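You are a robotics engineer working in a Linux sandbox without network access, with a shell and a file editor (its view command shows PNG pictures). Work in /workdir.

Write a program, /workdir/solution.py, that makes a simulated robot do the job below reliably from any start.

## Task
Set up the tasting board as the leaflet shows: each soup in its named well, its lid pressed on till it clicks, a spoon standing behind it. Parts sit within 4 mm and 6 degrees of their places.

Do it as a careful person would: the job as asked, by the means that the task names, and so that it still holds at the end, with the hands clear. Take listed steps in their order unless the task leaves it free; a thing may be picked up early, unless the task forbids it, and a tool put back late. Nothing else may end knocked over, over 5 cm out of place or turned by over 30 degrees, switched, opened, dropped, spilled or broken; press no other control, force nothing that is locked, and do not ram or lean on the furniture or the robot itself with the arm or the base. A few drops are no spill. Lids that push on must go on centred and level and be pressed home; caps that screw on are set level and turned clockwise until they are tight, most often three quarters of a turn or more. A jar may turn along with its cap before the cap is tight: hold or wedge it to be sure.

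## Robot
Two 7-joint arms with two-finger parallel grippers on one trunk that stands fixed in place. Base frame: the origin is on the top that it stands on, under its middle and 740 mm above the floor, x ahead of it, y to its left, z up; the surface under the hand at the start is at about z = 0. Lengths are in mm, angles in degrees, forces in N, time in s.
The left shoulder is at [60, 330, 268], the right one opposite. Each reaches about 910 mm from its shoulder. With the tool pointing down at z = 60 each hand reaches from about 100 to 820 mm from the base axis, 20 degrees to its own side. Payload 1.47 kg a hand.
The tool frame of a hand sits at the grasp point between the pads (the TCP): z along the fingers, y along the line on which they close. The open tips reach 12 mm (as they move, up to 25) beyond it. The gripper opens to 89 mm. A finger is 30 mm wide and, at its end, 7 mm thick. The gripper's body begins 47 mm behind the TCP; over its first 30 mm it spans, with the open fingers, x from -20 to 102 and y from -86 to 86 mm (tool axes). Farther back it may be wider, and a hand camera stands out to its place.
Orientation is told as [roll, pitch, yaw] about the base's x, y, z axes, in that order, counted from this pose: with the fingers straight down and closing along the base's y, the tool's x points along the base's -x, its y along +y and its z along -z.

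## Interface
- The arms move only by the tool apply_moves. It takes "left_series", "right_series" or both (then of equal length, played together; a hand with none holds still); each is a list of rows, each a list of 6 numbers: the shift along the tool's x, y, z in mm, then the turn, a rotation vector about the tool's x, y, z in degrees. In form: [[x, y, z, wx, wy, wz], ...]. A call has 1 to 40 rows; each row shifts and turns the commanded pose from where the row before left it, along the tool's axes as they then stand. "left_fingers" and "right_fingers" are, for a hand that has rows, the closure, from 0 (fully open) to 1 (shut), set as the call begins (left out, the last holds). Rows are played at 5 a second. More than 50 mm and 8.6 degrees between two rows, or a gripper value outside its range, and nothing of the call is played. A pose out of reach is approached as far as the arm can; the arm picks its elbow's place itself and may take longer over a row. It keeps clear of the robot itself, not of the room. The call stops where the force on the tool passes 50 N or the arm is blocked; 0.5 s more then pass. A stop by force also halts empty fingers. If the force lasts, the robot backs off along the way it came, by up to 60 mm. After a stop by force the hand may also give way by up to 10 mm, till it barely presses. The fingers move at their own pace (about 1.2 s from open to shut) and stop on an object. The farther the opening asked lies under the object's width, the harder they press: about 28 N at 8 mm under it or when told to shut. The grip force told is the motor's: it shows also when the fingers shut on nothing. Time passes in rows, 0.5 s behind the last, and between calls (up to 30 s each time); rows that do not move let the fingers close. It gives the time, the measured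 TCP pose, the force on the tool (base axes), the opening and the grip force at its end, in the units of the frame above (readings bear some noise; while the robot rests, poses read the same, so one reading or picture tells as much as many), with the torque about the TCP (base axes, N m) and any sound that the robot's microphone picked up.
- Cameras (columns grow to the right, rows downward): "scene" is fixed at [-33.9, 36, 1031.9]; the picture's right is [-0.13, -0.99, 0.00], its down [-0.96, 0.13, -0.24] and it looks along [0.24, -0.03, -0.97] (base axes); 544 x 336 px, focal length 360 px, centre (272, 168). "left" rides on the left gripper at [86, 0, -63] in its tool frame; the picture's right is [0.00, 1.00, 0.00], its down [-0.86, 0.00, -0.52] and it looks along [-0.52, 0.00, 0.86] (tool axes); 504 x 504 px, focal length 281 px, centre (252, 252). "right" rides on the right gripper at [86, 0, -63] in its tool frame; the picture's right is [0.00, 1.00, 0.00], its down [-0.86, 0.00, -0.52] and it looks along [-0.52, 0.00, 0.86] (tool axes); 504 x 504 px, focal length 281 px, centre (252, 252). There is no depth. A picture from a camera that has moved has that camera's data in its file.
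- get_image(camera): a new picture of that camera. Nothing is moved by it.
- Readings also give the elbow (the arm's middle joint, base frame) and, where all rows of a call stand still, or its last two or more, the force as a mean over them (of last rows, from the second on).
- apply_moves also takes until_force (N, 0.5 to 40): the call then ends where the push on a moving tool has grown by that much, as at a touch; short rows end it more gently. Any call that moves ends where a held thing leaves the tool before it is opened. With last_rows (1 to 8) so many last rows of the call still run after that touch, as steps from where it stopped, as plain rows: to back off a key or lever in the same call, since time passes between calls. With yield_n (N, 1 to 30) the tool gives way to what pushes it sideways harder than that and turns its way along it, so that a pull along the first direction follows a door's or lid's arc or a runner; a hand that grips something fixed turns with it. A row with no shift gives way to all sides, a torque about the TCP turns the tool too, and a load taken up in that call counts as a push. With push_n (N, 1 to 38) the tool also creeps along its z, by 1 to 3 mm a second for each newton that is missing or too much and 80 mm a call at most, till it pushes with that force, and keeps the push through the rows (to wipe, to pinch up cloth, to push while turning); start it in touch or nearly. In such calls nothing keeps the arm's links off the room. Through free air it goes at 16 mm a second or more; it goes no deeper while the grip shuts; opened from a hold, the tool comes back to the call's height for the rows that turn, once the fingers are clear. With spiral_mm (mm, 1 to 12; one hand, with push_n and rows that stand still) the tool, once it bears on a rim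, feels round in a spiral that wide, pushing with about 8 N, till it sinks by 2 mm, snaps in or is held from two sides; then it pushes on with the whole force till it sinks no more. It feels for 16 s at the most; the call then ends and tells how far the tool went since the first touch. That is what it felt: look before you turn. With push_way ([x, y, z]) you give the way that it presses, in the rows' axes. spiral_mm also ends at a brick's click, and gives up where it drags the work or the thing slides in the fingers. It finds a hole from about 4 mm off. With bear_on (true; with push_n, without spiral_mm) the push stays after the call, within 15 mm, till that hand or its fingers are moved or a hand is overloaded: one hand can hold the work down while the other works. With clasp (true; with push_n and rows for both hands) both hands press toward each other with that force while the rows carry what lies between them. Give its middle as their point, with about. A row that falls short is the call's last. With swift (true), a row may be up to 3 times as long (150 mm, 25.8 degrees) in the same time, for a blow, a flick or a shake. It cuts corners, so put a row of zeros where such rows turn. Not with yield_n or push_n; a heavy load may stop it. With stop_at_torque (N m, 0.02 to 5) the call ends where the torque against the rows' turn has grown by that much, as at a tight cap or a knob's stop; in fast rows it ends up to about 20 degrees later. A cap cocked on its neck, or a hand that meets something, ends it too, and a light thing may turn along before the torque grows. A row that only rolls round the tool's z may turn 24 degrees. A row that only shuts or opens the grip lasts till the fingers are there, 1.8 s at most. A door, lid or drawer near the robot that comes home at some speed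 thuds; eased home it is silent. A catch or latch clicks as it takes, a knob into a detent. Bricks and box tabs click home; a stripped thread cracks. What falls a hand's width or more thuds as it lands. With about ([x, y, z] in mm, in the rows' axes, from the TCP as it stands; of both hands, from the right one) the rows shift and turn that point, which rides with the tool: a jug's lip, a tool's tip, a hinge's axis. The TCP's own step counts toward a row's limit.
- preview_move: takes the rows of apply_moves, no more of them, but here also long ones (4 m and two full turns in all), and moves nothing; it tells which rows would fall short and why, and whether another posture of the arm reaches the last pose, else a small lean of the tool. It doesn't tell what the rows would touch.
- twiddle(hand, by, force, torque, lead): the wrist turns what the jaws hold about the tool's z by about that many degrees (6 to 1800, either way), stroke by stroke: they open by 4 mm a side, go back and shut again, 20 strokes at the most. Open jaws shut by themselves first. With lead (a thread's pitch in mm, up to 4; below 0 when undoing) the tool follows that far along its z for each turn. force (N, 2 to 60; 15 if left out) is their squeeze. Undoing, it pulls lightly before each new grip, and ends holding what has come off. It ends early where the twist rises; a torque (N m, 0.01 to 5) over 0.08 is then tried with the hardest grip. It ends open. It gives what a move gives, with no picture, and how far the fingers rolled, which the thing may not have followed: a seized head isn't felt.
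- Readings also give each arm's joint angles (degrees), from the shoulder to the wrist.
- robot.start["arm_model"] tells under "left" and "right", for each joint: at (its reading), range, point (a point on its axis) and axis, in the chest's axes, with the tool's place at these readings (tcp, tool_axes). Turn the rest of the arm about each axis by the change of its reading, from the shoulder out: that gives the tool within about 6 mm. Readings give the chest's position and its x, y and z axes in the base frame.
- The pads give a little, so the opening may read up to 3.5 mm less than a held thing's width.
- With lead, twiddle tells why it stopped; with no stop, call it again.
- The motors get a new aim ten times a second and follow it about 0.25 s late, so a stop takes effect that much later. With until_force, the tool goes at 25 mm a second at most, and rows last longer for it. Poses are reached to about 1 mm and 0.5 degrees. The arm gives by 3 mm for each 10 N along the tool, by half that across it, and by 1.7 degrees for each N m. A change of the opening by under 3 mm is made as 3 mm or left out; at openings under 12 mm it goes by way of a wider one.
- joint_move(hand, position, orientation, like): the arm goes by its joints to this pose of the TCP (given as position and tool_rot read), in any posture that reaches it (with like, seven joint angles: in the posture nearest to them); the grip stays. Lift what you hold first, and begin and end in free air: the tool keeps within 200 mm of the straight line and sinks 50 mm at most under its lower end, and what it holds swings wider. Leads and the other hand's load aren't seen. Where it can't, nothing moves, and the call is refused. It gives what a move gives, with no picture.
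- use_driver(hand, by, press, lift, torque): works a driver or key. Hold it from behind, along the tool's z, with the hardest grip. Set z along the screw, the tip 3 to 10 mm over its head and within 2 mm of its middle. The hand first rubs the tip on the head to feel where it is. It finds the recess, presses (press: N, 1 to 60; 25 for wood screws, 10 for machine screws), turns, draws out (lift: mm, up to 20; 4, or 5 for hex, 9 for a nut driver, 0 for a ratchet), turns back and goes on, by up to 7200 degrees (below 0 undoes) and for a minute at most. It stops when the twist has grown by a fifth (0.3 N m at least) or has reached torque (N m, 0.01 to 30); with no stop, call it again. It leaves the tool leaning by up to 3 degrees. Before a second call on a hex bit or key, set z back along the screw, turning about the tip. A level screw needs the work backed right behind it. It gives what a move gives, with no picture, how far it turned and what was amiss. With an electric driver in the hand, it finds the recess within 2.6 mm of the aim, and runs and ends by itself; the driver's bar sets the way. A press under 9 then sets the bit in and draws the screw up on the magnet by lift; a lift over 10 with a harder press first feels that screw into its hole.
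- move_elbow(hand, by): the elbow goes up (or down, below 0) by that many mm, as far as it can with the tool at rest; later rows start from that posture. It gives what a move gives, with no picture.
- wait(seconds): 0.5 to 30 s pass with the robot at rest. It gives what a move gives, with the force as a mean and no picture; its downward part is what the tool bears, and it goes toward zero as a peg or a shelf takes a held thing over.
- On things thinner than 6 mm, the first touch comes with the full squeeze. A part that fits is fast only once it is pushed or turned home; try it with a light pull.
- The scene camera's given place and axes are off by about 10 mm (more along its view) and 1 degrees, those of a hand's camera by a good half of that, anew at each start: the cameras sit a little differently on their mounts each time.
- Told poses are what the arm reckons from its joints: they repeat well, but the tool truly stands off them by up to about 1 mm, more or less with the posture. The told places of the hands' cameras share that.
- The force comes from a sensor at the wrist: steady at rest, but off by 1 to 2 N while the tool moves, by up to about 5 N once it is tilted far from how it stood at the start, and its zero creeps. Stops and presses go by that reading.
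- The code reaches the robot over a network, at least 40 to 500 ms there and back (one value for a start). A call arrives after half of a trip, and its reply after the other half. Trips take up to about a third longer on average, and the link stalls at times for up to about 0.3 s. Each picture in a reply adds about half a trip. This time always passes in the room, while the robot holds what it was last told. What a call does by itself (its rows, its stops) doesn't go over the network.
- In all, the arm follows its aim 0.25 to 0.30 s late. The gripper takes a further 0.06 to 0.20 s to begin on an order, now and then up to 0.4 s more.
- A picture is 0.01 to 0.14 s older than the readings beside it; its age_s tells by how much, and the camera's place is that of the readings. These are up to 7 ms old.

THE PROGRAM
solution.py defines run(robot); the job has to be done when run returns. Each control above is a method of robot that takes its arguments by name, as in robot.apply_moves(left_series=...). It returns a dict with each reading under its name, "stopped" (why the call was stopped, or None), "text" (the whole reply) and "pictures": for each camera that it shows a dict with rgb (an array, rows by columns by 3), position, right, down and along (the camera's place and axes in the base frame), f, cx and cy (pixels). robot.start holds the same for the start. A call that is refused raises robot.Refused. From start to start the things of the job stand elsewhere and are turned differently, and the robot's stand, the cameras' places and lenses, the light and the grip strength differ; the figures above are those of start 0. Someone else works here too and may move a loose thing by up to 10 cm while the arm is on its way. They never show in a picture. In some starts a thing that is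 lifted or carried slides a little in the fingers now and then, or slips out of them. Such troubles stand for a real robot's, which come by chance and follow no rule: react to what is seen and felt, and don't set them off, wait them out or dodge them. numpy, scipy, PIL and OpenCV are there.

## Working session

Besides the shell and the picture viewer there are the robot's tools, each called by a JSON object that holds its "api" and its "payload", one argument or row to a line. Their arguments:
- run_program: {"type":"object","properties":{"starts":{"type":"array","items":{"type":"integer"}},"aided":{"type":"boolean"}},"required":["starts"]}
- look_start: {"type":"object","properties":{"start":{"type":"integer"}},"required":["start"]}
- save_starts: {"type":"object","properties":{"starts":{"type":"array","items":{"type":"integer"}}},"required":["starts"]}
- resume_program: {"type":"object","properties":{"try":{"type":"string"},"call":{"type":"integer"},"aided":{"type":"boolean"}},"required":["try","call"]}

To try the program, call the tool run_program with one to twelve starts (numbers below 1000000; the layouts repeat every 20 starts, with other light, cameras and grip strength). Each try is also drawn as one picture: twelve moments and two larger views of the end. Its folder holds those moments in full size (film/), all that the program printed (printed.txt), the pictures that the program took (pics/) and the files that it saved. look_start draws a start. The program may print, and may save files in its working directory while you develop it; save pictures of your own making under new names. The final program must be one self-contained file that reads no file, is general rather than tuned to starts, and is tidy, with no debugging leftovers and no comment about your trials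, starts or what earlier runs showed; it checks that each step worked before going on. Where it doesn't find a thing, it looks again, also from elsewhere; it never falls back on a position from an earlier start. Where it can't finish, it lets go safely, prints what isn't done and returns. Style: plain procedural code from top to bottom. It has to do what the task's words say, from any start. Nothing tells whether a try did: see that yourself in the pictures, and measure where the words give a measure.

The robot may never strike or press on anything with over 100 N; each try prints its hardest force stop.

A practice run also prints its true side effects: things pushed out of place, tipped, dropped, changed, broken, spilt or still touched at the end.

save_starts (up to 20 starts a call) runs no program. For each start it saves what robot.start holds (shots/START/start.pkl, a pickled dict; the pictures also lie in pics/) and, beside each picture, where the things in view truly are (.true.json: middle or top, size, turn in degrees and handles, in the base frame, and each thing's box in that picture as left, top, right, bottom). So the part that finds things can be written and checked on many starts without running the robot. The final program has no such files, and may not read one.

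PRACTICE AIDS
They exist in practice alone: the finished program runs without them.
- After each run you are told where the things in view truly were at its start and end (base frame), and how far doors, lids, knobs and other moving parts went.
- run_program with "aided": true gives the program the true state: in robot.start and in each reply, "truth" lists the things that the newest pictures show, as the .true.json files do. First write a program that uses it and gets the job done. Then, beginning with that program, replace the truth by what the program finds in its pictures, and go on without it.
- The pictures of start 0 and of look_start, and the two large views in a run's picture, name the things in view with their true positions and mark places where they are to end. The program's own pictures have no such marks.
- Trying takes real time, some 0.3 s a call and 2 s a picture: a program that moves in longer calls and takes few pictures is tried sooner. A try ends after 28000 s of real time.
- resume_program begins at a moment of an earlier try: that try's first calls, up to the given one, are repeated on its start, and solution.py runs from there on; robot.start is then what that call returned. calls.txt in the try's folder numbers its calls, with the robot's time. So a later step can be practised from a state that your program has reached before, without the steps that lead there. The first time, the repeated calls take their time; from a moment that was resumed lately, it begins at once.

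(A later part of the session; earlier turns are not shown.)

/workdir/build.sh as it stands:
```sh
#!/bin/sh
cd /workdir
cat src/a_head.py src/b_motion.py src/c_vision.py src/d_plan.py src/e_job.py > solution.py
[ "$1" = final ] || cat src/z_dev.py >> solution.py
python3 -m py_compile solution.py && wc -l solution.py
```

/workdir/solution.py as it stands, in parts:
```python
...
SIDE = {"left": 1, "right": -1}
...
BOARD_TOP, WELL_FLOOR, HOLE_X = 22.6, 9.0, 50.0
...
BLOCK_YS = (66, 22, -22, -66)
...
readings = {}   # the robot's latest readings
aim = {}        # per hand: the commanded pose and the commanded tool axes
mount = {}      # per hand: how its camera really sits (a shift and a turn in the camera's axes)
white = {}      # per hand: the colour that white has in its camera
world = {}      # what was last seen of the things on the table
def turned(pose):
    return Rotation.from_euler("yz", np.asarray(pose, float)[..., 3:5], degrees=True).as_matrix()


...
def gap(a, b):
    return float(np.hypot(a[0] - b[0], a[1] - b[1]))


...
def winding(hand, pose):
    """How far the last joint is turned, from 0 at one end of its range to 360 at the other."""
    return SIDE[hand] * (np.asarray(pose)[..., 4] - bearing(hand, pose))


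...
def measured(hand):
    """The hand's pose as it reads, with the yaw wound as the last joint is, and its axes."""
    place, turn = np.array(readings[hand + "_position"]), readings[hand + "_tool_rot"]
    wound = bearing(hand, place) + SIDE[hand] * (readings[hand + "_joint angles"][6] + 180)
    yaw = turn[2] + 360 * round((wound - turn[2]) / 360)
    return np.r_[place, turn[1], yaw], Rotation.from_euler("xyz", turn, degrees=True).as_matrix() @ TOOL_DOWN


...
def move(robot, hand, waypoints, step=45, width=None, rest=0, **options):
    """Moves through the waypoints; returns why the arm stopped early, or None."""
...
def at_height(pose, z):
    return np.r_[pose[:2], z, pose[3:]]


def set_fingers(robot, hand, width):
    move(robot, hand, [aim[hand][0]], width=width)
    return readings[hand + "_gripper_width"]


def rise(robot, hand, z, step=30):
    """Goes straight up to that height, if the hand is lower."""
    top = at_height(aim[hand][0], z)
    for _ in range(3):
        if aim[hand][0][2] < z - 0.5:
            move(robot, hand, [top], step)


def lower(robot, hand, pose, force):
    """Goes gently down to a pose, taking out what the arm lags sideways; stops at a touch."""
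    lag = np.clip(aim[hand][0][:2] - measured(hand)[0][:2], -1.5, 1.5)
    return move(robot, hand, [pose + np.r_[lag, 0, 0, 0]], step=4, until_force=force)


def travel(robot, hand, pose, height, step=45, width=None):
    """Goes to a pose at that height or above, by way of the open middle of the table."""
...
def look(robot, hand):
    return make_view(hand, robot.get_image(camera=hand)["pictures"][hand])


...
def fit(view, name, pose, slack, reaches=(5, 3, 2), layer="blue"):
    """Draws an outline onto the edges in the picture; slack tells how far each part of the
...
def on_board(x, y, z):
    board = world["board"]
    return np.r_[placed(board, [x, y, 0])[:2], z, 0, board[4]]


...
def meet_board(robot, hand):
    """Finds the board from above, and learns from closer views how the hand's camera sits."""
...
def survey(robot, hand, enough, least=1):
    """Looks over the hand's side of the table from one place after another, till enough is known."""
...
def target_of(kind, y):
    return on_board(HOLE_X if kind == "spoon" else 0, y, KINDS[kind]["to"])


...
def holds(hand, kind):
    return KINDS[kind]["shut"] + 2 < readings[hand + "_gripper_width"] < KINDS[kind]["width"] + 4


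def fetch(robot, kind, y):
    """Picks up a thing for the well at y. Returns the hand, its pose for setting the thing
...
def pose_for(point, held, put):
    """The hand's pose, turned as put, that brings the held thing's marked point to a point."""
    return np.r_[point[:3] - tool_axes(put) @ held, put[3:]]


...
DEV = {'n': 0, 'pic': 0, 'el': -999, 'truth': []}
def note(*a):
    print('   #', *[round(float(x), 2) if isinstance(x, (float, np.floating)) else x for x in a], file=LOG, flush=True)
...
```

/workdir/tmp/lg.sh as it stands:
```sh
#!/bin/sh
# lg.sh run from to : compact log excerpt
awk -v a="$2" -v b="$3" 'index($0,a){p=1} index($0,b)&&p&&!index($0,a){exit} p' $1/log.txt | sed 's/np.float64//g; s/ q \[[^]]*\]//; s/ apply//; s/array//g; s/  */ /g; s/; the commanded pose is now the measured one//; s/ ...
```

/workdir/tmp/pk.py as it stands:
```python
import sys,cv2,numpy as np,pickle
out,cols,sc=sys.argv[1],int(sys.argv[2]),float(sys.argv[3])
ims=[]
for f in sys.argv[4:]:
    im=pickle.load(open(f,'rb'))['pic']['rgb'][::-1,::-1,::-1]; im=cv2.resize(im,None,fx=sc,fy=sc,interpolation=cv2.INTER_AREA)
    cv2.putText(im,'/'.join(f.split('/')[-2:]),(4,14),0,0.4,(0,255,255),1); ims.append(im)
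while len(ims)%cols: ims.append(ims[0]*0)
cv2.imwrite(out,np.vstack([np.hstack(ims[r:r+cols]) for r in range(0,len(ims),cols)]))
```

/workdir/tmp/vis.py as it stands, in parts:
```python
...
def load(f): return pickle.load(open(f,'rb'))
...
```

View /workdir/tmp/a.png

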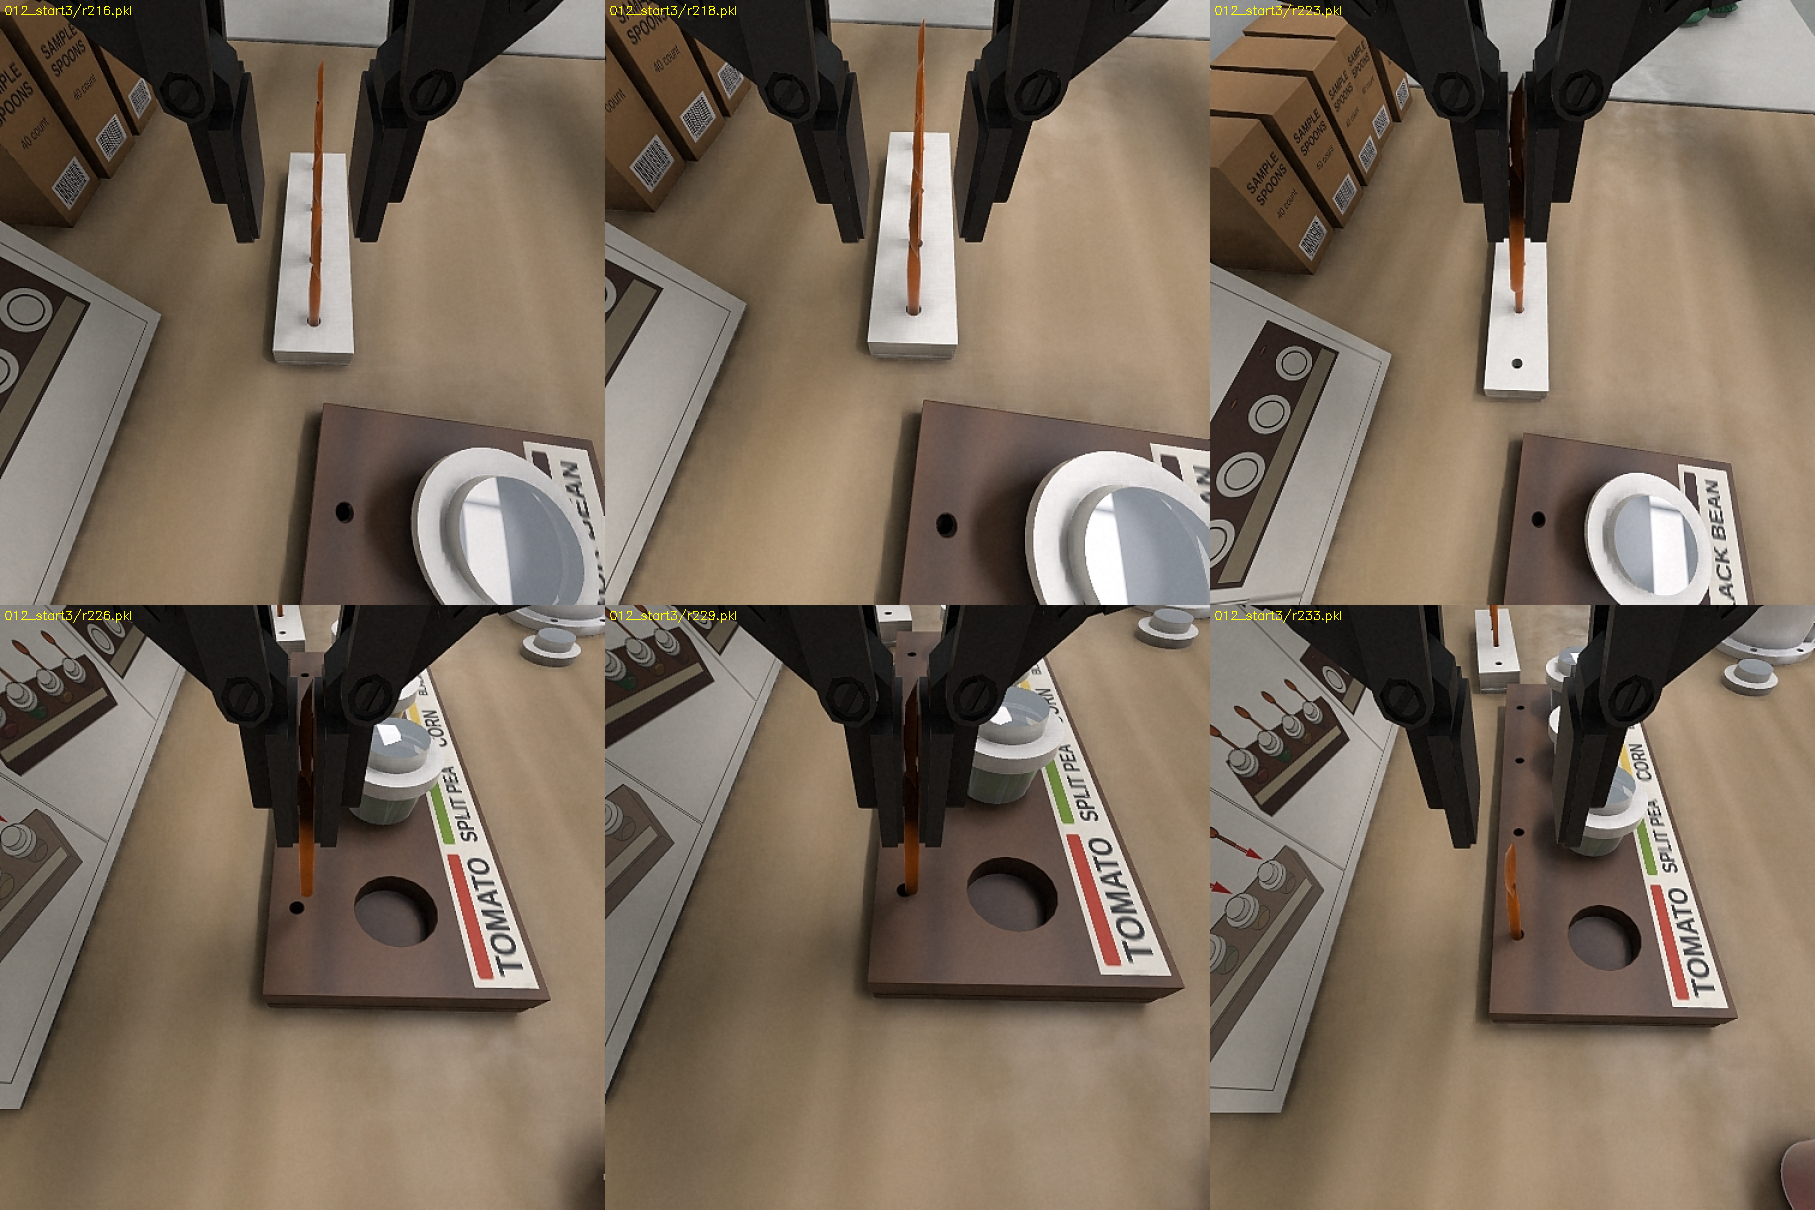

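```bash
cd /workdir && cat > tmp/sp.py <<'EOF'
import sys,glob,pickle,numpy as np,re
for r in sys.argv[1:]:
    fs=sorted(glob.glob(r+'/[lr]*.pkl'),key=lambda f:int(re.findall(r'(\d+)\.pkl',f)[0]))
    B=None;S={}
    for f in fs:
        for t in pickle.load(open(f,'rb'))['truth'] or []:
            if 'board' in t['name']: B=t
            if 'spoon' in t['name'] and 'block' not in t['name'] and 'box' not in t['name'] and 'carton' not in t['name']: S[t['name']]=t
    print(r,B['centre'],B['yaw'])
    for n,t in S.items():
        c=np.array(t['centre'])-B['centre'];k=np.round((c[1]-40)/80)
        print('   ',n,(c-[50,40+80*k,0]).round(1),40+80*k,t['tilt'],t['yaw'],t['size'] if 'size' in t else '')
EOF
python3 tmp/sp.py runs/012_start{0,1,2,3,8}; python3 -c "
import pickle;d=pickle.load(open('runs/012_start3/r233.pkl','rb'));print([t for t in d['truth'] if 'spoon' in t['name']][:3])"
```

```text
runs/012_start0 [319.0, -8.0, 12.0] -90.0
    tasting spoon [-1.  0. 43.] -120.0 1 -90.0 [19.0, 6.0, 91.0]
runs/012_start1 [419.0, -8.0, 12.0] -90.0
    tasting spoon [-1.  0. 43.] -120.0 0 -89.0 [19.0, 6.0, 91.0]
runs/012_start2 [369.0, 42.0, 12.0] -90.0
    tasting spoon [ 2.  5. 42.] -120.0 8 -89.0 [19.0, 6.0, 91.0]
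runs/012_start3 [319.0, -8.0, 12.0] -90.0
    tasting spoon [ 1.  3. 43.] -120.0 4 -90.0 [19.0, 6.0, 91.0]
runs/012_start8 [419.0, 92.0, 12.0] -90.0
    tasting spoon [-1.  0. 43.] 120.0 0 -90.0 [19.0, 6.0, 91.0]
[{'name': 'tasting spoon', 'centre': [370.0, 114.0, 55.0], 'size': [19.0, 6.0, 91.0], 'yaw': -93.0, 'tilt': 3, 'foot_top_z': [9.0, 101.0]}, {'name': 'tasting spoon', 'centre': [397.0, -262.0, 52.0], 'size': [19.0, 6.0, 91.0], 'yaw': -84.0, 'tilt': 0, 'foot_top_z': [6.0, 97.0]}, {'name': 'tasting spoon', 'centre': [402.0, -305.0, 52.0], 'size': [19.0, 6.0, 91.0], 'yaw': -84.0, 'tilt': 0, 'foot_top_z': [6.0, 97.0]}]
```

```bash
cd /workdir && cat > tmp/x1.py <<'EOF'

# ---- experiment: releasing a spoon
def _spoon(p):
    T=[t for t in DEV['truth'] if t['name']=='tasting spoon' and gap(t['centre'],p)<25]
    return T[0] if T else None
def _exp(robot):
    readings.update(robot.start)
    world.update(middle=np.array([370.0, 0]), cups={}, lids=[], block=None, spoons=list(BLOCK_YS), done=[])
    for hand in SIDE:
        aim[hand], mount[hand], white[hand] = measured(hand), np.zeros(6), np.ones(3)
    meet_board(robot, "right")
    survey(robot, "right", lambda: world["block"] is not None, least=1)
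    rng=np.random.default_rng(int(readings['t']*10))
    n=0
    for y in (-120,-40,40,120):
        hand,put,held=fetch(robot,'spoon',y)
        move(robot, hand, [at_height(aim[hand][0], 190)], 20)
        travel(robot, hand, at_height(put, 190), 190, 30)
        if not holds(hand,'spoon'): continue
        for k in range(8):
            s='ABCD'[(n+n//4)%4]; n+=1
            seat = pose_for(target_of("spoon", y), held, put)
            move(robot, hand, [at_height(seat, seat[2] + 34)], 20)
            view = look(robot, hand)
            t0=_spoon(seat)
            hole, share = fit(view, "hole", on_board(HOLE_X, y, BOARD_TOP), (3, 3, 0, 0, 0), (10,6,3,2), layer="grey")
            seat = pose_for(at_height(hole, WELL_FLOOR), held, put)+np.r_[rng.normal(0,.3,2),0,0,0]
            lower(robot, hand, at_height(seat, seat[2] + 20), 2.5) or lower(robot, hand, at_height(seat, seat[2] - 6), 2.5)
            sp=''
            if measured(hand)[0][2] > seat[2] + 7:
                move(robot, hand, [aim[hand][0]], rest=5, push_n=8, spiral_mm=4); sp='spiral'; aim[hand]=measured(hand)
            F=readings[hand+'_ft_force']; at=measured(hand)[0]
            if s=='B': move(robot,hand,[aim[hand][0]],width=9,rest=6)
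            if s=='C':
                move(robot,hand,[aim[hand][0]+[0,0,1.5,0,0]]); move(robot,hand,[aim[hand][0]],width=9,rest=6)
            if s=='D':
                move(robot,hand,[aim[hand][0]-[0,0,1.5,0,0]]); F=readings[hand+'_ft_force']; move(robot,hand,[aim[hand][0]],width=9,rest=6)
            set_fingers(robot, hand, 26)
            rise(robot, hand, seat[2] + 55)
            look(robot, hand)
            t=_spoon(seat)
            off=np.array(t['centre'][:2])-target_of('spoon',y)[:2]
            note('TRIAL',y,s,'inhand',t0 and t0['tilt'],'F',F,'dz',at[2]-seat[2],sp,'-> tilt',t['tilt'],'off',off,'yaw',t['yaw'])
            if k in (0,7) or t['tilt']>4:
                keep=aim[hand][0].copy()
                move(robot,hand,[np.r_[keep[0]-20,keep[1],150,0,keep[4]+90*(1 if winding(hand,keep)>170 else -1)*-SIDE[hand]]]); look(robot,hand)
                move(robot,hand,[at_height(keep,150)])
            if k==7: break
            lean=np.clip(off[1]/44,-.16,.16) if t['tilt']>3 else 0
            g=put.copy(); sgn=np.sign(turned(put)[1,0]); g[3]=np.degrees(lean)*sgn
            g[:3]=target_of('spoon',y)[:3]+turned(g)@[0,0,73]
            move(robot,hand,[at_height(g,g[2]+45)],20,width=30)
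            lower(robot,hand,g,4); set_fingers(robot,hand,0)
            held=np.array([0,0,73.])
            up=pose_for(target_of('spoon',y),held,put)
            move(robot,hand,[up+[0,0,1,0,0]],4)
            rise(robot,hand,up[2]+34,10)
        rise(robot,hand,190)
_run=_exp
EOF
./build.sh && cat tmp/x1.py >> solution.py && python3 -m py_compile solution.py
```

```text
807 solution.py
```

{"api": "run_program", "payload": {
  "starts": [2,6],
  "aided": true
}}

```text
start 2: the program ran to its end; ended at 211 s after 113 calls; force stops 0; side effects: none; picture: runs/013_start2/film.png
truly, at the start (base frame, mm): tomato soup sample middle [380.0, 260.0, 23.0], turned 103.0 degrees; split pea soup sample middle [150.0, 219.0, 23.0], turned -96.0 degrees; corn soup sample middle [191.0, 363.0, 23.0], turned -23.0 degrees; black bean soup sample middle [257.0, 242.0, 23.0], turned -71.0 degrees; tasting spoon middle [452.0, -209.0, 52.0], turned -67.0 degrees; tasting spoon middle [469.0, -249.0, 52.0], turned -67.0 degrees; tasting spoon middle [486.0, -290.0, 52.0], turned -67.0 degrees; tasting spoon middle [503.0, -331.0, 52.0], turned -67.0 degrees; dome lid middle [197.0, -110.0, 9.0], turned -84.0 degrees; dome lid middle [262.0, -264.0, 9.0], turned 62.0 degrees; dome lid middle [356.0, -210.0, 9.0], turned 69.0 degrees; dome lid middle [370.0, -342.0, 9.0], turned 62.0 degrees; tasting board middle [369.0, 42.0, 12.0], turned -90.0 degrees; leaflet middle [618.0, 52.0, 133.0], turned -92.0 degrees; spoon block middle [477.0, -270.0, 11.0], turned -67.0 degrees; napkin carton middle [683.0, 342.0, 58.0], turned -92.0 degrees
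truly, at the end (base frame, mm): tomato soup sample middle [380.0, 260.0, 23.0], turned 103.0 degrees; split pea soup sample middle [150.0, 219.0, 23.0], turned -96.0 degrees; black bean soup sample middle [257.0, 242.0, 23.0], turned -71.0 degrees; tasting spoon middle [490.0, -134.0, 3.0], turned -26.0 degrees; tasting spoon middle [446.0, 57.0, 3.0], turned 2.0 degrees; tasting spoon middle [486.0, -290.0, 52.0], turned -67.0 degrees; tasting spoon middle [503.0, -331.0, 52.0], turned -67.0 degrees; dome lid middle [197.0, -110.0, 9.0], turned -84.0 degrees; dome lid middle [262.0, -264.0, 9.0], turned 62.0 degrees; dome lid middle [356.0, -210.0, 9.0], turned 69.0 degrees; dome lid middle [370.0, -342.0, 9.0], turned 62.0 degrees; tasting board middle [368.0, 39.0, 12.0], turned -91.0 degrees; leaflet middle [618.0, 52.0, 133.0], turned -92.0 degrees; spoon block middle [477.0, -270.0, 11.0], turned -67.0 degrees; spoon carton middle [683.0, -258.0, 58.0], turned -88.0 degrees; spoon carton middle [677.0, -318.0, 58.0], turned -92.0 degrees
Traceback (most recent call last):
  File "solution.py", line 804, in run
    try: _run(Proxy(robot))
         ~~~~^^^^^^^^^^^^^^
  File "solution.py", line 849, in _exp
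    off=np.array(t['centre'][:2])-target_of('spoon',y)[:2]
                 ~^^^^^^^^^^
TypeError: 'NoneType' object is not subscriptable

elbow 306 done 0

start 6: the program ran to its end; ended at 712 s after 369 calls; force stops 0; side effects: none; picture: runs/013_start6/film.png
truly, at the start (base frame, mm): tomato soup sample middle [446.0, 307.0, 23.0], turned -106.0 degrees; corn soup sample middle [310.0, 271.0, 23.0], turned 78.0 degrees; black bean soup sample middle [523.0, 197.0, 23.0], turned -88.0 degrees; tasting spoon middle [529.0, -161.0, 52.0], turned -91.0 degrees; tasting spoon middle [529.0, -205.0, 52.0], turned -91.0 degrees; tasting spoon middle [528.0, -249.0, 52.0], turned -91.0 degrees; tasting spoon middle [527.0, -293.0, 52.0], turned -91.0 degrees; dome lid middle [244.0, -130.0, 9.0], turned 73.0 degrees; dome lid middle [188.0, -242.0, 9.0], turned -94.0 degrees; dome lid middle [393.0, -125.0, 9.0], turned 69.0 degrees; dome lid middle [365.0, -217.0, 9.0], turned 65.0 degrees; spoon block middle [528.0, -227.0, 11.0], turned -91.0 degrees; tasting board middle [419.0, 92.0, 12.0], turned -90.0 degrees; leaflet middle [674.0, 87.0, 133.0], turned -93.0 degrees; spoon carton middle [733.0, -208.0, 58.0], turned -88.0 degrees; spoon carton middle [727.0, -268.0, 58.0], turned -92.0 degrees
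truly, at the end (base frame, mm): tomato soup sample middle [446.0, 307.0, 23.0], turned -106.0 degrees; corn soup sample middle [310.0, 271.0, 23.0], turned 78.0 degrees; black bean soup sample middle [523.0, 197.0, 23.0], turned -88.0 degrees; tasting spoon middle [466.0, -30.0, 55.0], turned -90.0 degrees; tasting spoon middle [466.0, 54.0, 55.0], turned -99.0 degrees; tasting spoon middle [511.0, 160.0, 3.0], turned 29.0 degrees; tasting spoon middle [527.0, -293.0, 52.0], turned -91.0 degrees; dome lid middle [244.0, -130.0, 9.0], turned 73.0 degrees; dome lid middle [188.0, -242.0, 9.0], turned -94.0 degrees; dome lid middle [393.0, -125.0, 9.0], turned 69.0 degrees; dome lid middle [365.0, -217.0, 9.0], turned 65.0 degrees; tasting board middle [418.0, 90.0, 12.0], turned -90.0 degrees; leaflet middle [674.0, 87.0, 133.0], turned -93.0 degrees; spoon block middle [528.0, -227.0, 11.0], turned -91.0 degrees; napkin carton middle [733.0, 392.0, 58.0], turned -92.0 degrees; napkin carton middle [727.0, 452.0, 58.0], turned -88.0 degrees
Traceback (most recent call last):
  File "solution.py", line 804, in run
    try: _run(Proxy(robot))
         ~~~~^^^^^^^^^^^^^^
  File "solution.py", line 849, in _exp
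    off=np.array(t['centre'][:2])-target_of('spoon',y)[:2]
                 ~^^^^^^^^^^
TypeError: 'NoneType' object is not subscriptable

elbow 361 done 0
```

```bash
cd /workdir && grep -h TRIAL runs/013_start*/log.txt | sed 's/np.float64//g'; sh tmp/lg.sh runs/013_start2 "== fetch" "zzz" 230 | head -130
```

```text
   # TRIAL -40 A inhand 0 F [0.1, -0.1, 0.6] dz 3.2  -> tilt 1 off [-0.8  1.2] yaw -85.0
   # TRIAL -40 B inhand 2 F [0.4, 0.4, 0.3] dz -1.4  -> tilt 3 off [-0.8  0.2] yaw -85.0
   # TRIAL -40 C inhand 3 F [0.3, 0.0, 0.7] dz -0.1  -> tilt 3 off [0.2 0.2] yaw -84.0
   # TRIAL -40 D inhand 5 F [4.6, -2.7, 9.2] dz -2.9 spiral -> tilt 2 off [2.2 0.2] yaw -91.0
   # TRIAL -40 B inhand 2 F [-0.1, -0.3, 1.1] dz -6.7 spiral -> tilt 0 off [-3.8 -0.8] yaw -89.0
   # TRIAL -120 A inhand 0 F [0.3, -0.4, 0.6] dz 0.0  -> tilt 2 off [-1.4 -1.3] yaw -90.0
   # TRIAL -120 B inhand 2 F [-0.4, 0.1, 0.4] dz -0.5  -> tilt 4 off [-0.4 -3.3] yaw -90.0
   # TRIAL -120 C inhand 1 F [0.3, -0.6, 0.5] dz -0.1  -> tilt 1 off [ 0.6 -0.3] yaw -89.0
   # TRIAL -120 D inhand 1 F [-0.9, -0.5, 2.4] dz -1.0  -> tilt 7 off [-0.4  3.7] yaw -90.0
   # TRIAL -120 B inhand 0 F [-0.3, -0.5, 0.3] dz -0.6  -> tilt 2 off [-0.4  1.7] yaw -90.0
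   # TRIAL -120 C inhand 2 F [-0.9, 0.2, 0.4] dz -0.8  -> tilt 7 off [0.6 3.7] yaw -90.0
   # TRIAL -120 D inhand 0 F [0.3, -0.6, 2.5] dz -0.4  -> tilt 0 off [-0.4 -0.3] yaw -90.0
   # TRIAL -120 A inhand 2 F [-0.4, 0.1, 0.1] dz -0.9  -> tilt 1 off [-1.4  0.7] yaw -90.0
   # TRIAL -40 C inhand 0 F [-0.4, 0.7, 0.7] dz 0.0  -> tilt 0 off [-1.4 -1.3] yaw -91.0
   # TRIAL -40 D inhand 3 F [-1.2, -0.1, 2.9] dz -1.2  -> tilt 1 off [-0.4 -0.3] yaw -91.0
   # TRIAL -40 A inhand 1 F [-0.8, 0.3, 0.3] dz -1.1  -> tilt 4 off [ 2.6 -2.3] yaw -91.0
   # TRIAL -40 B inhand 1 F [0.0, 0.1, 1.0] dz -0.8  -> tilt 1 off [-1.4 -0.3] yaw -92.0
   # TRIAL -40 D inhand 0 F [-1.2, -0.6, 2.3] dz -0.5  -> tilt 1 off [-0.4 -1.3] yaw -92.0
   # TRIAL -40 A inhand 4 F [-0.2, 0.0, 0.1] dz -1.4 spiral -> tilt 7 off [ 1.6 -4.3] yaw -94.0
   # TRIAL -40 B inhand 1 F [-0.7, -0.1, 0.5] dz -0.2  -> tilt 3 off [1.6 1.7] yaw -94.0
   # TRIAL -40 C inhand 3 F [-0.1, 0.3, 0.7] dz -1.4  -> tilt 4 off [-0.4  2.7] yaw -97.0
   # TRIAL 40 A inhand 0 F [-0.7, 0.1, 0.1] dz -0.3  -> tilt 1 off [0.6 0.7] yaw -90.0
   # TRIAL 40 B inhand 1 F [0.0, 0.3, 0.6] dz -1.4  -> tilt 7 off [0.6 3.7] yaw -90.0
   # TRIAL 40 C inhand 0 F [-0.8, 0.4, 0.5] dz -0.7  -> tilt 1 off [-0.4 -1.3] yaw -92.0
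   # TRIAL 40 D inhand 3 F [-0.9, -0.9, 10.6] dz -2.8 spiral -> tilt 4 off [-0.4  1.7] yaw -90.0
   # TRIAL 40 B inhand 2 F [0.5, 0.4, 0.2] dz -5.5  -> tilt 1 off [-1.4 -1.3] yaw -91.0
   # TRIAL 40 C inhand 2 F [-0.6, -1.1, 7.7] dz -3.0 spiral -> tilt 8 off [-2.4  2.7] yaw -91.0
== fetch spoon -120
 # choose_grip spoon -> ('right', ([ 451.3, -210.2, 6. , 0. , 22.2]), ([ 451.3, -210.2, 79. , 0. , -67.8]), ([417.4, -80.2, 82. , 0. , -90.3])) cpu 0.07
15 r {'right': 0.66} [451.2, -210.3, 133.4] [-0.1, -0.1, -67.6] F [-0.2, 0.0, -0.5] w 29.9 t 24.4 
16 r PIC spoon d[0.8, 1.3, -81.4] z[6.0, 97.0] yaw-67.0 tilt0
 # sight spoon -120 -> [ 451.5 -210.1 6. 0. 22.2] cpu 0.01
17 r [451.3, -209.9, 113.8] [0.0, -0.1, -67.7] F [-0.2, 0.2, 0.0] w 29.9 t 26.3 
18 r PIC spoon d[0.7, 0.9, -61.8] z[6.0, 97.0] yaw-67.0 tilt0
 # sight spoon -120 -> [ 451.3 -210.5 6. 0. 22.2] cpu 0.01
19 r {'until_force': 4} [451.3, -210.3, 102.3] [0.0, -0.1, -67.7] F [-0.4, 0.2, 0.1] w 29.9 t 27.9 
20 r {'until_force': 4} [451.4, -210.9, 78.7] [0.0, -0.1, -67.7] F [0.0, 0.3, 0.2] w 29.9 t 30.1 
21 r {'right': 1.0} [451.4, -210.8, 78.8] [0.0, -0.1, -67.7] F [-0.1, 0.4, 0.3] w 6.0 t 31.8 
22 r [451.2, -210.4, 189.6] [0.0, -0.1, -67.7] F [-0.1, 0.1, -0.1] w 6.0 t 34.2 
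23 r [417.2, -84.9, 189.8] [-0.1, 0.0, -89.4] F [0.0, 0.4, 0.1] w 0.0 t 36.3 ['heard: thud', 'stopped in row 8 (right hand): the held thing left the tool']
== fetch spoon -40
 # choose_grip spoon -> ('right', ([ 467.9, -251.2, 6. , 0. , 22.2]), ([ 467.9, -251.2, 79. , 0. , -67.8]), ([417.8, -0.2, 82. , 0. , -90.3])) cpu 0.05
24 r {'right': 0.66} [467.9, -251.7, 134.4] [0.0, -0.1, -67.8] F [-0.4, 0.5, 0.0] w 29.9 t 39.0 
25 r PIC spoon d[1.1, 2.7, -82.4] z[6.0, 97.0] yaw-67.0 tilt0
 # sight spoon -40 -> [ 468.2 -251. 6. 0. 22.2] cpu 0.01
26 r [468.4, -250.9, 113.8] [0.0, -0.1, -67.8] F [-0.1, 0.0, 0.6] w 29.9 t 40.9 
27 r PIC spoon d[0.6, 1.9, -61.8] z[6.0, 97.0] yaw-67.0 tilt0
 # sight spoon -40 -> [ 468. -250.9 6. 0. 22.2] cpu 0.01
28 r {'until_force': 4} [467.4, -251.2, 102.8] [0.0, -0.1, -67.8] F [0.0, 0.2, 0.2] w 29.9 t 42.4 
29 r {'until_force': 4} [468.3, -250.8, 79.1] [0.0, -0.1, -67.8] F [0.0, 0.2, 0.0] w 29.9 t 44.5 
30 r {'right': 1.0} [468.4, -250.9, 79.0] [0.0, -0.1, -67.8] F [-0.2, 0.3, 0.1] w 6.0 t 46.0 
31 r [468.6, -251.1, 190.5] [0.0, -0.1, -67.8] F [0.0, 0.3, -0.2] w 5.5 t 48.3 
32 r [417.3, 0.1, 189.8] [0.1, 0.3, -90.2] F [0.1, 0.3, -0.1] w 5.5 t 51.7 
33 r [417.9, -0.3, 116.0] [0.0, 0.1, -90.3] F [0.2, 0.2, 0.1] w 5.5 t 53.6 
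34 r PIC spoon d[0.1, 1.3, -31.0] z[40.0, 131.0] yaw-86.0 tilt0
35 r {'until_force': 2.5} [417.6, -0.2, 101.6] [0.0, 0.1, -90.2] F [0.1, 0.2, 0.0] w 5.5 t 55.3 
36 r {'until_force': 2.5} [417.7, -0.2, 85.3] [0.0, 0.1, -90.3] F [0.1, -0.1, 0.6] w 5.5 t 57.3 ['TOUCH']
37 r {'right': 0.71} [417.6, -0.2, 85.2] [0.0, 0.1, -90.3] F [0.1, -0.3, -0.1] w 26.0 t 58.6 
38 r [417.1, -0.5, 137.0] [0.0, 0.2, -90.3] F [-0.1, 0.0, -0.2] w 26.0 t 60.1 
39 r PIC spoon d[-0.1, 1.5, -82.0] z[9.0, 100.0] yaw-85.0 tilt1
 # TRIAL -40 A inhand 0 F [0.1, -0.1, 0.6] dz 3.2 -> tilt 1 off [-0.8 1.2] yaw -85.0
40 r [397.6, -0.1, 149.9] [0.0, 0.0, 179.6] F [-0.1, 0.2, -0.1] w 26.0 t 63.8 
41 r PIC spoon d[19.4, 1.1, -94.9] z[9.0, 100.0] yaw-85.0 tilt1
42 r [417.7, -0.5, 149.8] [-0.1, 0.0, -90.2] F [0.0, 0.3, 0.1] w 26.0 t 67.5 
43 r {'right': 0.66} [418.2, -0.5, 126.3] [-0.1, 0.0, -90.3] F [-0.3, 0.2, -0.2] w 29.9 t 68.6 
44 r {'until_force': 4} [417.3, -0.7, 81.2] [-0.1, 0.0, -90.3] F [0.0, 0.0, -0.1] w 29.9 t 71.7 
45 r {'right': 1.0} [417.9, 0.4, 81.3] [-0.1, 0.0, -90.3] F [-0.1, 0.2, 0.0] w 6.0 t 73.2 
46 r [418.0, 0.2, 82.1] [-0.1, 0.2, -90.3] F [-0.1, 1.5, -0.1] w 6.0 t 74.1 
47 r [418.6, -0.4, 115.2] [-0.1, 0.0, -90.3] F [0.1, 0.0, -0.2] w 6.0 t 76.0 
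48 r [418.6, -0.3, 115.1] [-0.1, 0.0, -90.3] F [0.1, 0.0, -0.2] w 6.0 t 76.9 
49 r PIC spoon d[-0.6, 1.3, -26.1] z[43.0, 135.0] yaw-86.0 tilt2
50 r {'until_force': 2.5} [416.9, -0.5, 101.0] [-0.1, 0.0, -90.3] F [0.0, 0.2, -0.1] w 6.0 t 78.6 
51 r {'until_force': 2.5} [417.9, 0.7, 80.6] [0.0, 0.0, -90.3] F [0.4, 0.4, 0.3] w 6.0 t 80.8 ['TOUCH']
52 r {'right': 0.9} [417.9, 0.7, 80.6] [0.0, 0.0, -90.3] F [-0.1, 0.0, -0.1] w 8.1 t 82.8 
53 r {'right': 0.71} [417.9, 0.6, 80.5] [0.0, 0.0, -90.3] F [-0.1, -0.1, -0.1] w 26.0 t 84.1 
54 r [418.1, 0.5, 138.0] [0.0, 0.1, -90.3] F [-0.2, 0.4, -0.2] w 26.0 t 85.6 
55 r PIC spoon d[-1.1, -0.5, -83.0] z[9.0, 101.0] yaw-85.0 tilt3
 # TRIAL -40 B inhand 2 F [0.4, 0.4, 0.3] dz -1.4 -> tilt 3 off [-0.8 0.2] yaw -85.0
56 r {'right': 0.66} [418.4, -0.6, 127.5] [0.0, 0.0, -90.3] F [-0.2, 0.3, 0.3] w 29.9 t 87.3 
57 r {'until_force': 4} [418.6, -1.0, 81.1] [-0.1, 0.0, -90.3] F [0.0, 0.0, 0.1] w 29.9 t 90.4 
58 r {'right': 1.0} [418.6, -0.7, 82.2] [0.0, 0.0, -90.3] F [0.2, -0.1, 0.2] w 6.0 t 91.9 
59 r [418.6, -0.7, 82.2] [0.0, 0.0, -90.3] F [0.1, -0.1, 0.2] w 6.0 t 92.8 
60 r [419.0, -0.5, 116.2] [0.0, 0.0, -90.3] F [0.0, 0.0, 0.1] w 6.0 t 94.7 
61 r [419.0, -0.5, 115.8] [0.0, 0.0, -90.3] F [0.0, -0.1, 0.1] w 6.0 t 95.6 
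62 r PIC spoon d[0.0, 0.5, -26.8] z[42.0, 135.0] yaw-86.0 tilt3
63 r {'until_force': 2.5} [418.0, -1.3, 101.9] [0.0, 0.0, -90.3] F [-0.2, 0.0, 0.2] w 6.0 t 97.3 
64 r {'until_force': 2.5} [418.2, -0.5, 81.9] [0.0, 0.0, -90.3] F [0.3, 0.0, 0.7] w 6.0 t 99.4 ['TOUCH']
65 r [418.0, -0.4, 84.0] [0.0, 0.0, -90.3] F [0.1, 0.1, 0.2] w 6.0 t 100.3 
66 r {'right': 0.9} [418.0, -0.4, 84.0] [0.0, 0.0, -90.3] F [0.1, 0.1, 0.0] w 8.1 t 102.4 
67 r {'right': 0.71} [418.0, -0.4, 84.0] [0.0, 0.0, -90.3] F [0.1, 0.0, 0.1] w 26.0 t 103.7 
68 r [418.4, -0.1, 137.2] [0.0, 0.1, -90.3] F [-0.2, 0.1, -0.1] w 26.0 t 105.2 
69 r PIC spoon d[-0.4, 0.1, -82.2] z[9.0, 101.0] yaw-84.0 tilt3
 # TRIAL -40 C inhand 3 F [0.3, 0.0, 0.7] dz -0.1 -> tilt 3 off [0.2 0.2] yaw -84.0
70 r {'right': 0.66} [419.4, -1.1, 127.0] [0.0, 0.0, -90.3] F [0.1, -0.1, 0.2] w 29.9 t 106.9 
71 r {'until_force': 4} [418.4, 0.3, 81.1] [-0.1, 0.0, -90.3] F [0.1, 0.1, -0.1] w 29.9 t 110.0 
72 r {'right': 1.0} [418.5, 0.5, 81.4] [-0.1, 0.0, -90.3] F [0.0, 0.2, -0.1] w 6.0 t 111.7 
73 r [419.4, 0.4, 82.4] [-0.1, 0.2, -90.3] F [-0.5, 1.6, 0.1] w 6.0 t 112.6 
74 r [419.8, -0.6, 116.0] [0.0, 0.0, -90.3] F [0.2, 0.2, -0.1] w 6.0 t 114.4 
75 r [419.8, -0.7, 115.8] [0.0, 0.0, -90.3] F [0.1, 0.2, 0.0] w 6.0 t 115.3 
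76 r PIC spoon d[0.2, -0.3, -26.8] z[43.0, 135.0] yaw-84.0 tilt5
77 r {'until_force': 2.5} [419.2, 0.7, 101.5] [0.0, 0.0, -90.3] F [0.2, 0.1, 0.1] w 6.0 t 117.1 
78 r {'until_force': 2.5} [418.4, 0.6, 94.5] [-0.1, 0.0, -90.3] F [0.0, 0.0, 0.2] w 6.0 t 118.5 ['TOUCH']
79 r {'push_n': 8, 'spiral_mm': 4} [419.3, 1.1, 79.1] [0.9, 0.1, -89.6] F [4.5, -2.5, 7.9] w 6.0 t 136.6 ['the right tool went since the first touch: [-0.2, 0.1, -2.1]']
80 r [419.9, 1.2, 79.3] [0.2, -0.1, -90.6] F [4.6, -2.7, 9.2] w 6.0 t 137.5 
81 r {'right': 0.9} [420.0, 1.1, 79.3] [0.2, 0.0, -90.7] F [0.0, -0.1, 0.1] w 8.1 t 140.0 
82 r {'right': 0.71} [420.0, 1.1, 79.2] [0.2, 0.0, -90.7] F [0.1, -0.1, -0.1] w 26.0 t 141.3 
83 r [416.0, 1.6, 132.5] [-0.7, -0.1, -90.2] F [0.1, 0.0, 0.1] w 26.0 t 142.8 
84 r PIC spoon d[4.0, -1.6, -77.5] z[9.0, 101.0] yaw-91.0 tilt2
 # TRIAL -40 D inhand 5 F [4.6, -2.7, 9.2] dz -2.9 spiral -> tilt 2 off [2.2 0.2] yaw -91.0
85 r {'right': 0.66} [413.3, 0.1, 122.4] [-0.8, -0.1, -90.7] F [0.2, 0.0, 0.3] w 29.9 t 144.5 
86 r {'until_force': 4} [414.3, -0.4, 76.3] [-0.8, -0.2, -90.7] F [0.1, -0.1, -0.1] w 29.9 t 147.6 
87 r {'right': 1.0} [416.8, -0.7, 77.1] [-0.2, -0.1, -91.3] F [4.0, -0.6, 0.7] w 6.0 t 149.1 
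88 r [415.1, -0.5, 77.8] [-0.3, -0.1, -91.3] F [3.3, -0.7, -0.2] w 6.0 t 149.9 
89 r [413.1, 0.3, 111.1] [-0.7, -0.1, -91.2] F [0.2, 0.0, -0.2] w 6.0 t 151.8 
90 r [413.1, 0.2, 110.8] [-0.8, -0.2, -91.2] F [0.3, -0.1, -0.2] w 6.0 t 152.8 
91 r PIC spoon d[-0.1, -0.2, -21.8] z[43.0, 135.0] yaw-91.0 tilt2
92 r {'until_force': 2.5} [410.7, -4.3, 97.0] [-0.8, -0.2, -91.2] F [0.1, 0.3, -0.1] w 6.0 t 154.6 
93 r {'until_force': 2.5} [411.1, -3.9, 90.8] [-0.8, -0.2, -91.2] F [0.1, -0.1, 0.3] w 6.0 t 156.0 ['TOUCH']
94 r {'push_n': 8, 'spiral_mm': 4} [416.4, -1.5, 75.3] [-1.4, -0.3, -91.1] F [-0.1, -0.3, 1.1] w 6.0 t 169.5 ['the right tool went since the first touch: [4.8, 1.7, -15.4]', 'stopped in row 6 (right hand): it sank and bears again,
95 r {'right': 0.9} [416.2, -1.4, 75.4] [0.1, -0.1, -91.1] F [0.3, 0.2, 0.0] w 8.1 t 171.6 
96 r {'right': 0.71} [416.2, -1.4, 75.3] [0.1, -0.1, -91.1] F [0.2, 0.2, -0.1] w 26.0 t 172.9 
97 r [416.5, -1.4, 137.0] [0.1, -0.1, -91.1] F [0.3, -0.1, -0.1] w 26.0 t 174.6 
98 r PIC spoon d[-2.5, 0.4, -82.0] z[9.0, 100.0] yaw-89.0 tilt0
 # TRIAL -40 B inhand 2 F [-0.1, -0.3, 1.1] dz -6.7 spiral -> tilt 0 off [-3.8 -0.8] yaw -89.0
99 r {'right': 0.66} [418.1, -0.6, 126.6] [0.1, 0.0, -90.4] F [0.3, -0.3, 0.0] w 29.9 t 176.2 
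100 r {'until_force': 4} [417.7, 0.3, 81.3] [0.1, 0.0, -90.4] F [0.0, -0.1, -0.1] w 29.9 t 179.3 
101 r {'right': 1.0} [416.4, 0.8, 81.2] [-0.2, 0.0, -90.3] F [-2.3, 0.3, 0.7] w 6.0 t 180.8 
102 r [416.5, 0.4, 81.3] [-0.3, 0.0, -90.3] F [-3.1, 0.6, 0.2] w 6.0 t 181.7 
103 r [418.9, -0.2, 115.5] [0.2, 0.0, -90.4] F [0.7, 0.2, 0.1] w 6.0 t 183.6 
104 r [418.8, -0.3, 115.1] [0.1, 0.0, -90.4] F [0.5, 0.2, 0.0] w 6.0 t 184.5 
105 r PIC spoon d[0.2, -1.7, -26.1] z[43.0, 134.0] yaw-90.0 tilt1
106 r {'until_force': 2.5} [415.6, -4.0, 101.7] [0.1, 0.0, -90.4] F [0.4, -0.2, 0.0] w 6.0 t 186.2 
107 r {'until_force': 2.5} [416.1, -3.5, 95.2] [0.2, 0.0, -90.4] F [0.1, 0.1, 0.4] w 6.0 t 187.6 ['TOUCH']
108 r {'push_n': 8, 'spiral_mm': 4} [416.3, -2.0, 93.4] [0.0, 0.3, -90.4] F [0.1, -0.9, 9.0] w 6.0 t 204.9 ['the right tool went since the first touch: [0.2, 1.5, -1.6]']
109 r [416.0, -2.2, 93.4] [0.1, 0.4, -90.4] F [0.2, -0.3, 5.7] w 6.0 t 205.8 
110 r {'right': 0.9} [415.9, -2.3, 93.3] [0.0, 0.3, -90.4] F [0.7, -0.2, 0.2] w 8.1 t 208.3 
111 r {'right': 0.71} [415.9, -2.3, 93.3] [0.0, 0.3, -90.4] F [0.6, -0.3, 0.2] w 26.0 t 209.6 
112 r [415.3, -2.7, 132.2] [0.1, 0.3, -90.5] F [0.6, -0.4, 0.5] w 26.0 t 210.7 
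113 r PIC 
Traceback (most recent call last):
 File "solution.py", line 804, in run
 try: _run(Proxy(robot))
 ~~~~^^^^^^^^^^^^^^
 File "solution.py", line 849, in _exp
 off=np.(t['centre'][:2])-target_of('spoon',y)[:2]
 ~^^^^^^^^^^
TypeError: 'NoneType' object is not subscriptable
 # mount {'left': ([0., 0., 0., 0., 0., 0.]), 'right': ([-2.2, -5.6, 8.7, 0.3, -0.3, 0.1])} elbow-by 306.0 {'middle': ([370.3, 44.3]), 'cups': {}, 'lids': [([ 355.6, -211.6, 7.4, 0. , 0. ]), ([ 261. , -264.9, 7.4, 0. , 0. ]), ([ 1
```

```bash
cd /workdir && grep -n "PIC\|==" runs/012_start6/log.txt | sed -n 14,24p | cut -c1-120; grep -n "PIC\|==" runs/012_start6/log.txt | grep -A9 "serve lid 40" | cut -c1-150; grep -B1 -A2 "TRIAL" runs/013_start6/log.txt | grep PIC | cut -c1-100 | head -40
```

```text
28:== survey left
30:26 l PIC 
32:28 l PIC 
33:== serve cup 120
34:== fetch cup 120
37:30 l PIC tomato d[0.7, 2.0, -81.5] z[0.0, 45.0] yaw-106.0 tilt0
40:32 l PIC tomato d[0.8, 1.8, -61.1] z[0.0, 45.0] yaw-106.0 tilt0
46:37 l PIC tomato d[-0.5, 1.7, -27.9] z[74.0, 119.0] yaw-106.0 tilt0
48:== set_cup left 120
49:39 l PIC tomato d[-1.1, 2.0, -27.3] z[74.0, 119.0] yaw-106.0 tilt0
56:44 l PIC tomato d[-0.9, 1.9, -83.1] z[9.0, 54.0] yaw-105.0 tilt0
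166:== serve lid 40
167:== fetch lid 40
170:122 r PIC lid d[0.7, 1.3, -80.8] z[0.0, 18.0] yaw65.0 tilt0
173:124 r PIC lid d[0.5, 0.8, -61.2] z[0.0, 18.0] yaw65.0 tilt0
179:129 r PIC lid d[0.5, -0.5, -26.3] z[111.0, 129.0] yaw65.0 tilt0
181:== set_lid right 40
182:131 r PIC split d[0.4, 1.9, -112.3] z[9.0, 54.0] yaw127.0 tilt0 | lid d[-0.6, -0.1, -26.3] z[109.0, 127.0] yaw65.0 tilt0
191:138 r PIC split d[-0.2, 0.5, -84.0] z[9.0, 54.0] yaw126.0 tilt0 | lid d[-0.2, -0.5, -58.0] z[49.0, 67.0] yaw65.0 tilt0
199:145 r PIC split d[1.4, -0.3, -109.9] z[9.0, 54.0] yaw126.0 tilt0 | lid d[1.4, -0.3, -84.9] z[48.0, 66.0] yaw66.0 tilt0
200:== serve lid -40
31 r PIC spoon d[-1.3, -2.7, -81.8] z[9.0, 101.0] yaw-90.0 tilt2
33 r PIC spoon d[18.1, -3.0, -95.3] z[9.0, 101.0] yaw-90.0 tilt2
47 r PIC spoon d[-0.3, -3.7, -82.5] z[8.0, 101.0] yaw-90.0 tilt4
61 r PIC spoon d[0.2, -0.3, -81.8] z[9.0, 100.0] yaw-89.0 tilt1
75 r PIC spoon d[0.0, 4.5, -82.2] z[8.0, 101.0] yaw-90.0 tilt7
77 r PIC spoon d[19.6, 4.0, -94.2] z[8.0, 101.0] yaw-90.0 tilt7
91 r PIC spoon d[-0.4, 1.2, -82.6] z[9.0, 101.0] yaw-90.0 tilt2
105 r PIC spoon d[-0.1, 2.7, -82.3] z[8.0, 101.0] yaw-90.0 tilt7
107 r PIC spoon d[20.3, 2.3, -94.6] z[8.0, 101.0] yaw-90.0 tilt7
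122 r PIC spoon d[-0.1, 0.2, -82.3] z[9.0, 100.0] yaw-90.0 tilt0
134 r PIC spoon d[-0.9, 1.4, -82.5] z[9.0, 101.0] yaw-90.0 tilt1
136 r PIC spoon d[18.6, 1.2, -95.1] z[9.0, 101.0] yaw-90.0 tilt1
156 r PIC spoon d[-0.9, -0.3, -82.4] z[9.0, 100.0] yaw-91.0 tilt0
158 r PIC spoon d[19.2, -0.3, -94.5] z[9.0, 100.0] yaw-91.0 tilt1
173 r PIC spoon d[-0.4, 0.8, -81.7] z[9.0, 100.0] yaw-91.0 tilt1
185 r PIC spoon d[2.0, -0.8, -82.0] z[9.0, 101.0] yaw-91.0 tilt4
198 r PIC spoon d[-0.6, 2.1, -82.3] z[9.0, 100.0] yaw-92.0 tilt1
212 r PIC spoon d[-1.5, 0.6, -81.7] z[9.0, 101.0] yaw-92.0 tilt1
225 r PIC spoon d[-0.4, -0.7, -82.4] z[8.0, 101.0] yaw-94.0 tilt7
227 r PIC spoon d[19.6, -0.6, -94.3] z[8.0, 101.0] yaw-94.0 tilt7
241 r PIC spoon d[0.9, 1.6, -82.6] z[9.0, 101.0] yaw-94.0 tilt3
255 r PIC spoon d[0.0, 2.6, -82.0] z[8.0, 101.0] yaw-97.0 tilt4
257 r PIC spoon d[20.1, 2.4, -94.3] z[8.0, 101.0] yaw-97.0 tilt4
275 r PIC spoon d[1.3, 1.0, -82.0] z[9.0, 100.0] yaw-90.0 tilt1
277 r PIC spoon d[21.3, 1.4, -94.3] z[9.0, 100.0] yaw-90.0 tilt1
291 r PIC spoon d[1.4, 4.5, -82.4] z[8.0, 101.0] yaw-90.0 tilt7
293 r PIC spoon d[20.9, 3.8, -95.0] z[8.0, 101.0] yaw-90.0 tilt7
308 r PIC spoon d[-1.1, -1.4, -82.4] z[9.0, 100.0] yaw-92.0 tilt1
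323 r PIC spoon d[0.5, 1.8, -76.4] z[8.0, 101.0] yaw-90.0 tilt4
336 r PIC spoon d[-1.1, -0.8, -82.0] z[9.0, 100.0] yaw-91.0 tilt1
351 r PIC spoon d[-1.1, 2.1, -77.1] z[8.0, 101.0] yaw-91.0 tilt8
353 r PIC spoon d[19.4, 2.1, -89.5] z[8.0, 101.0] yaw-91.0 tilt8
```

```bash
cd /workdir && python3 tmp/pk.py tmp/a.png 4 1 runs/012_start6/{l037,l039,l044,r129,r131,r138,r145}.pkl runs/013_start6/r{075,077,158,227}.pkl runs/013_start2/r113.pkl && echo ok
```

```text
ok
```

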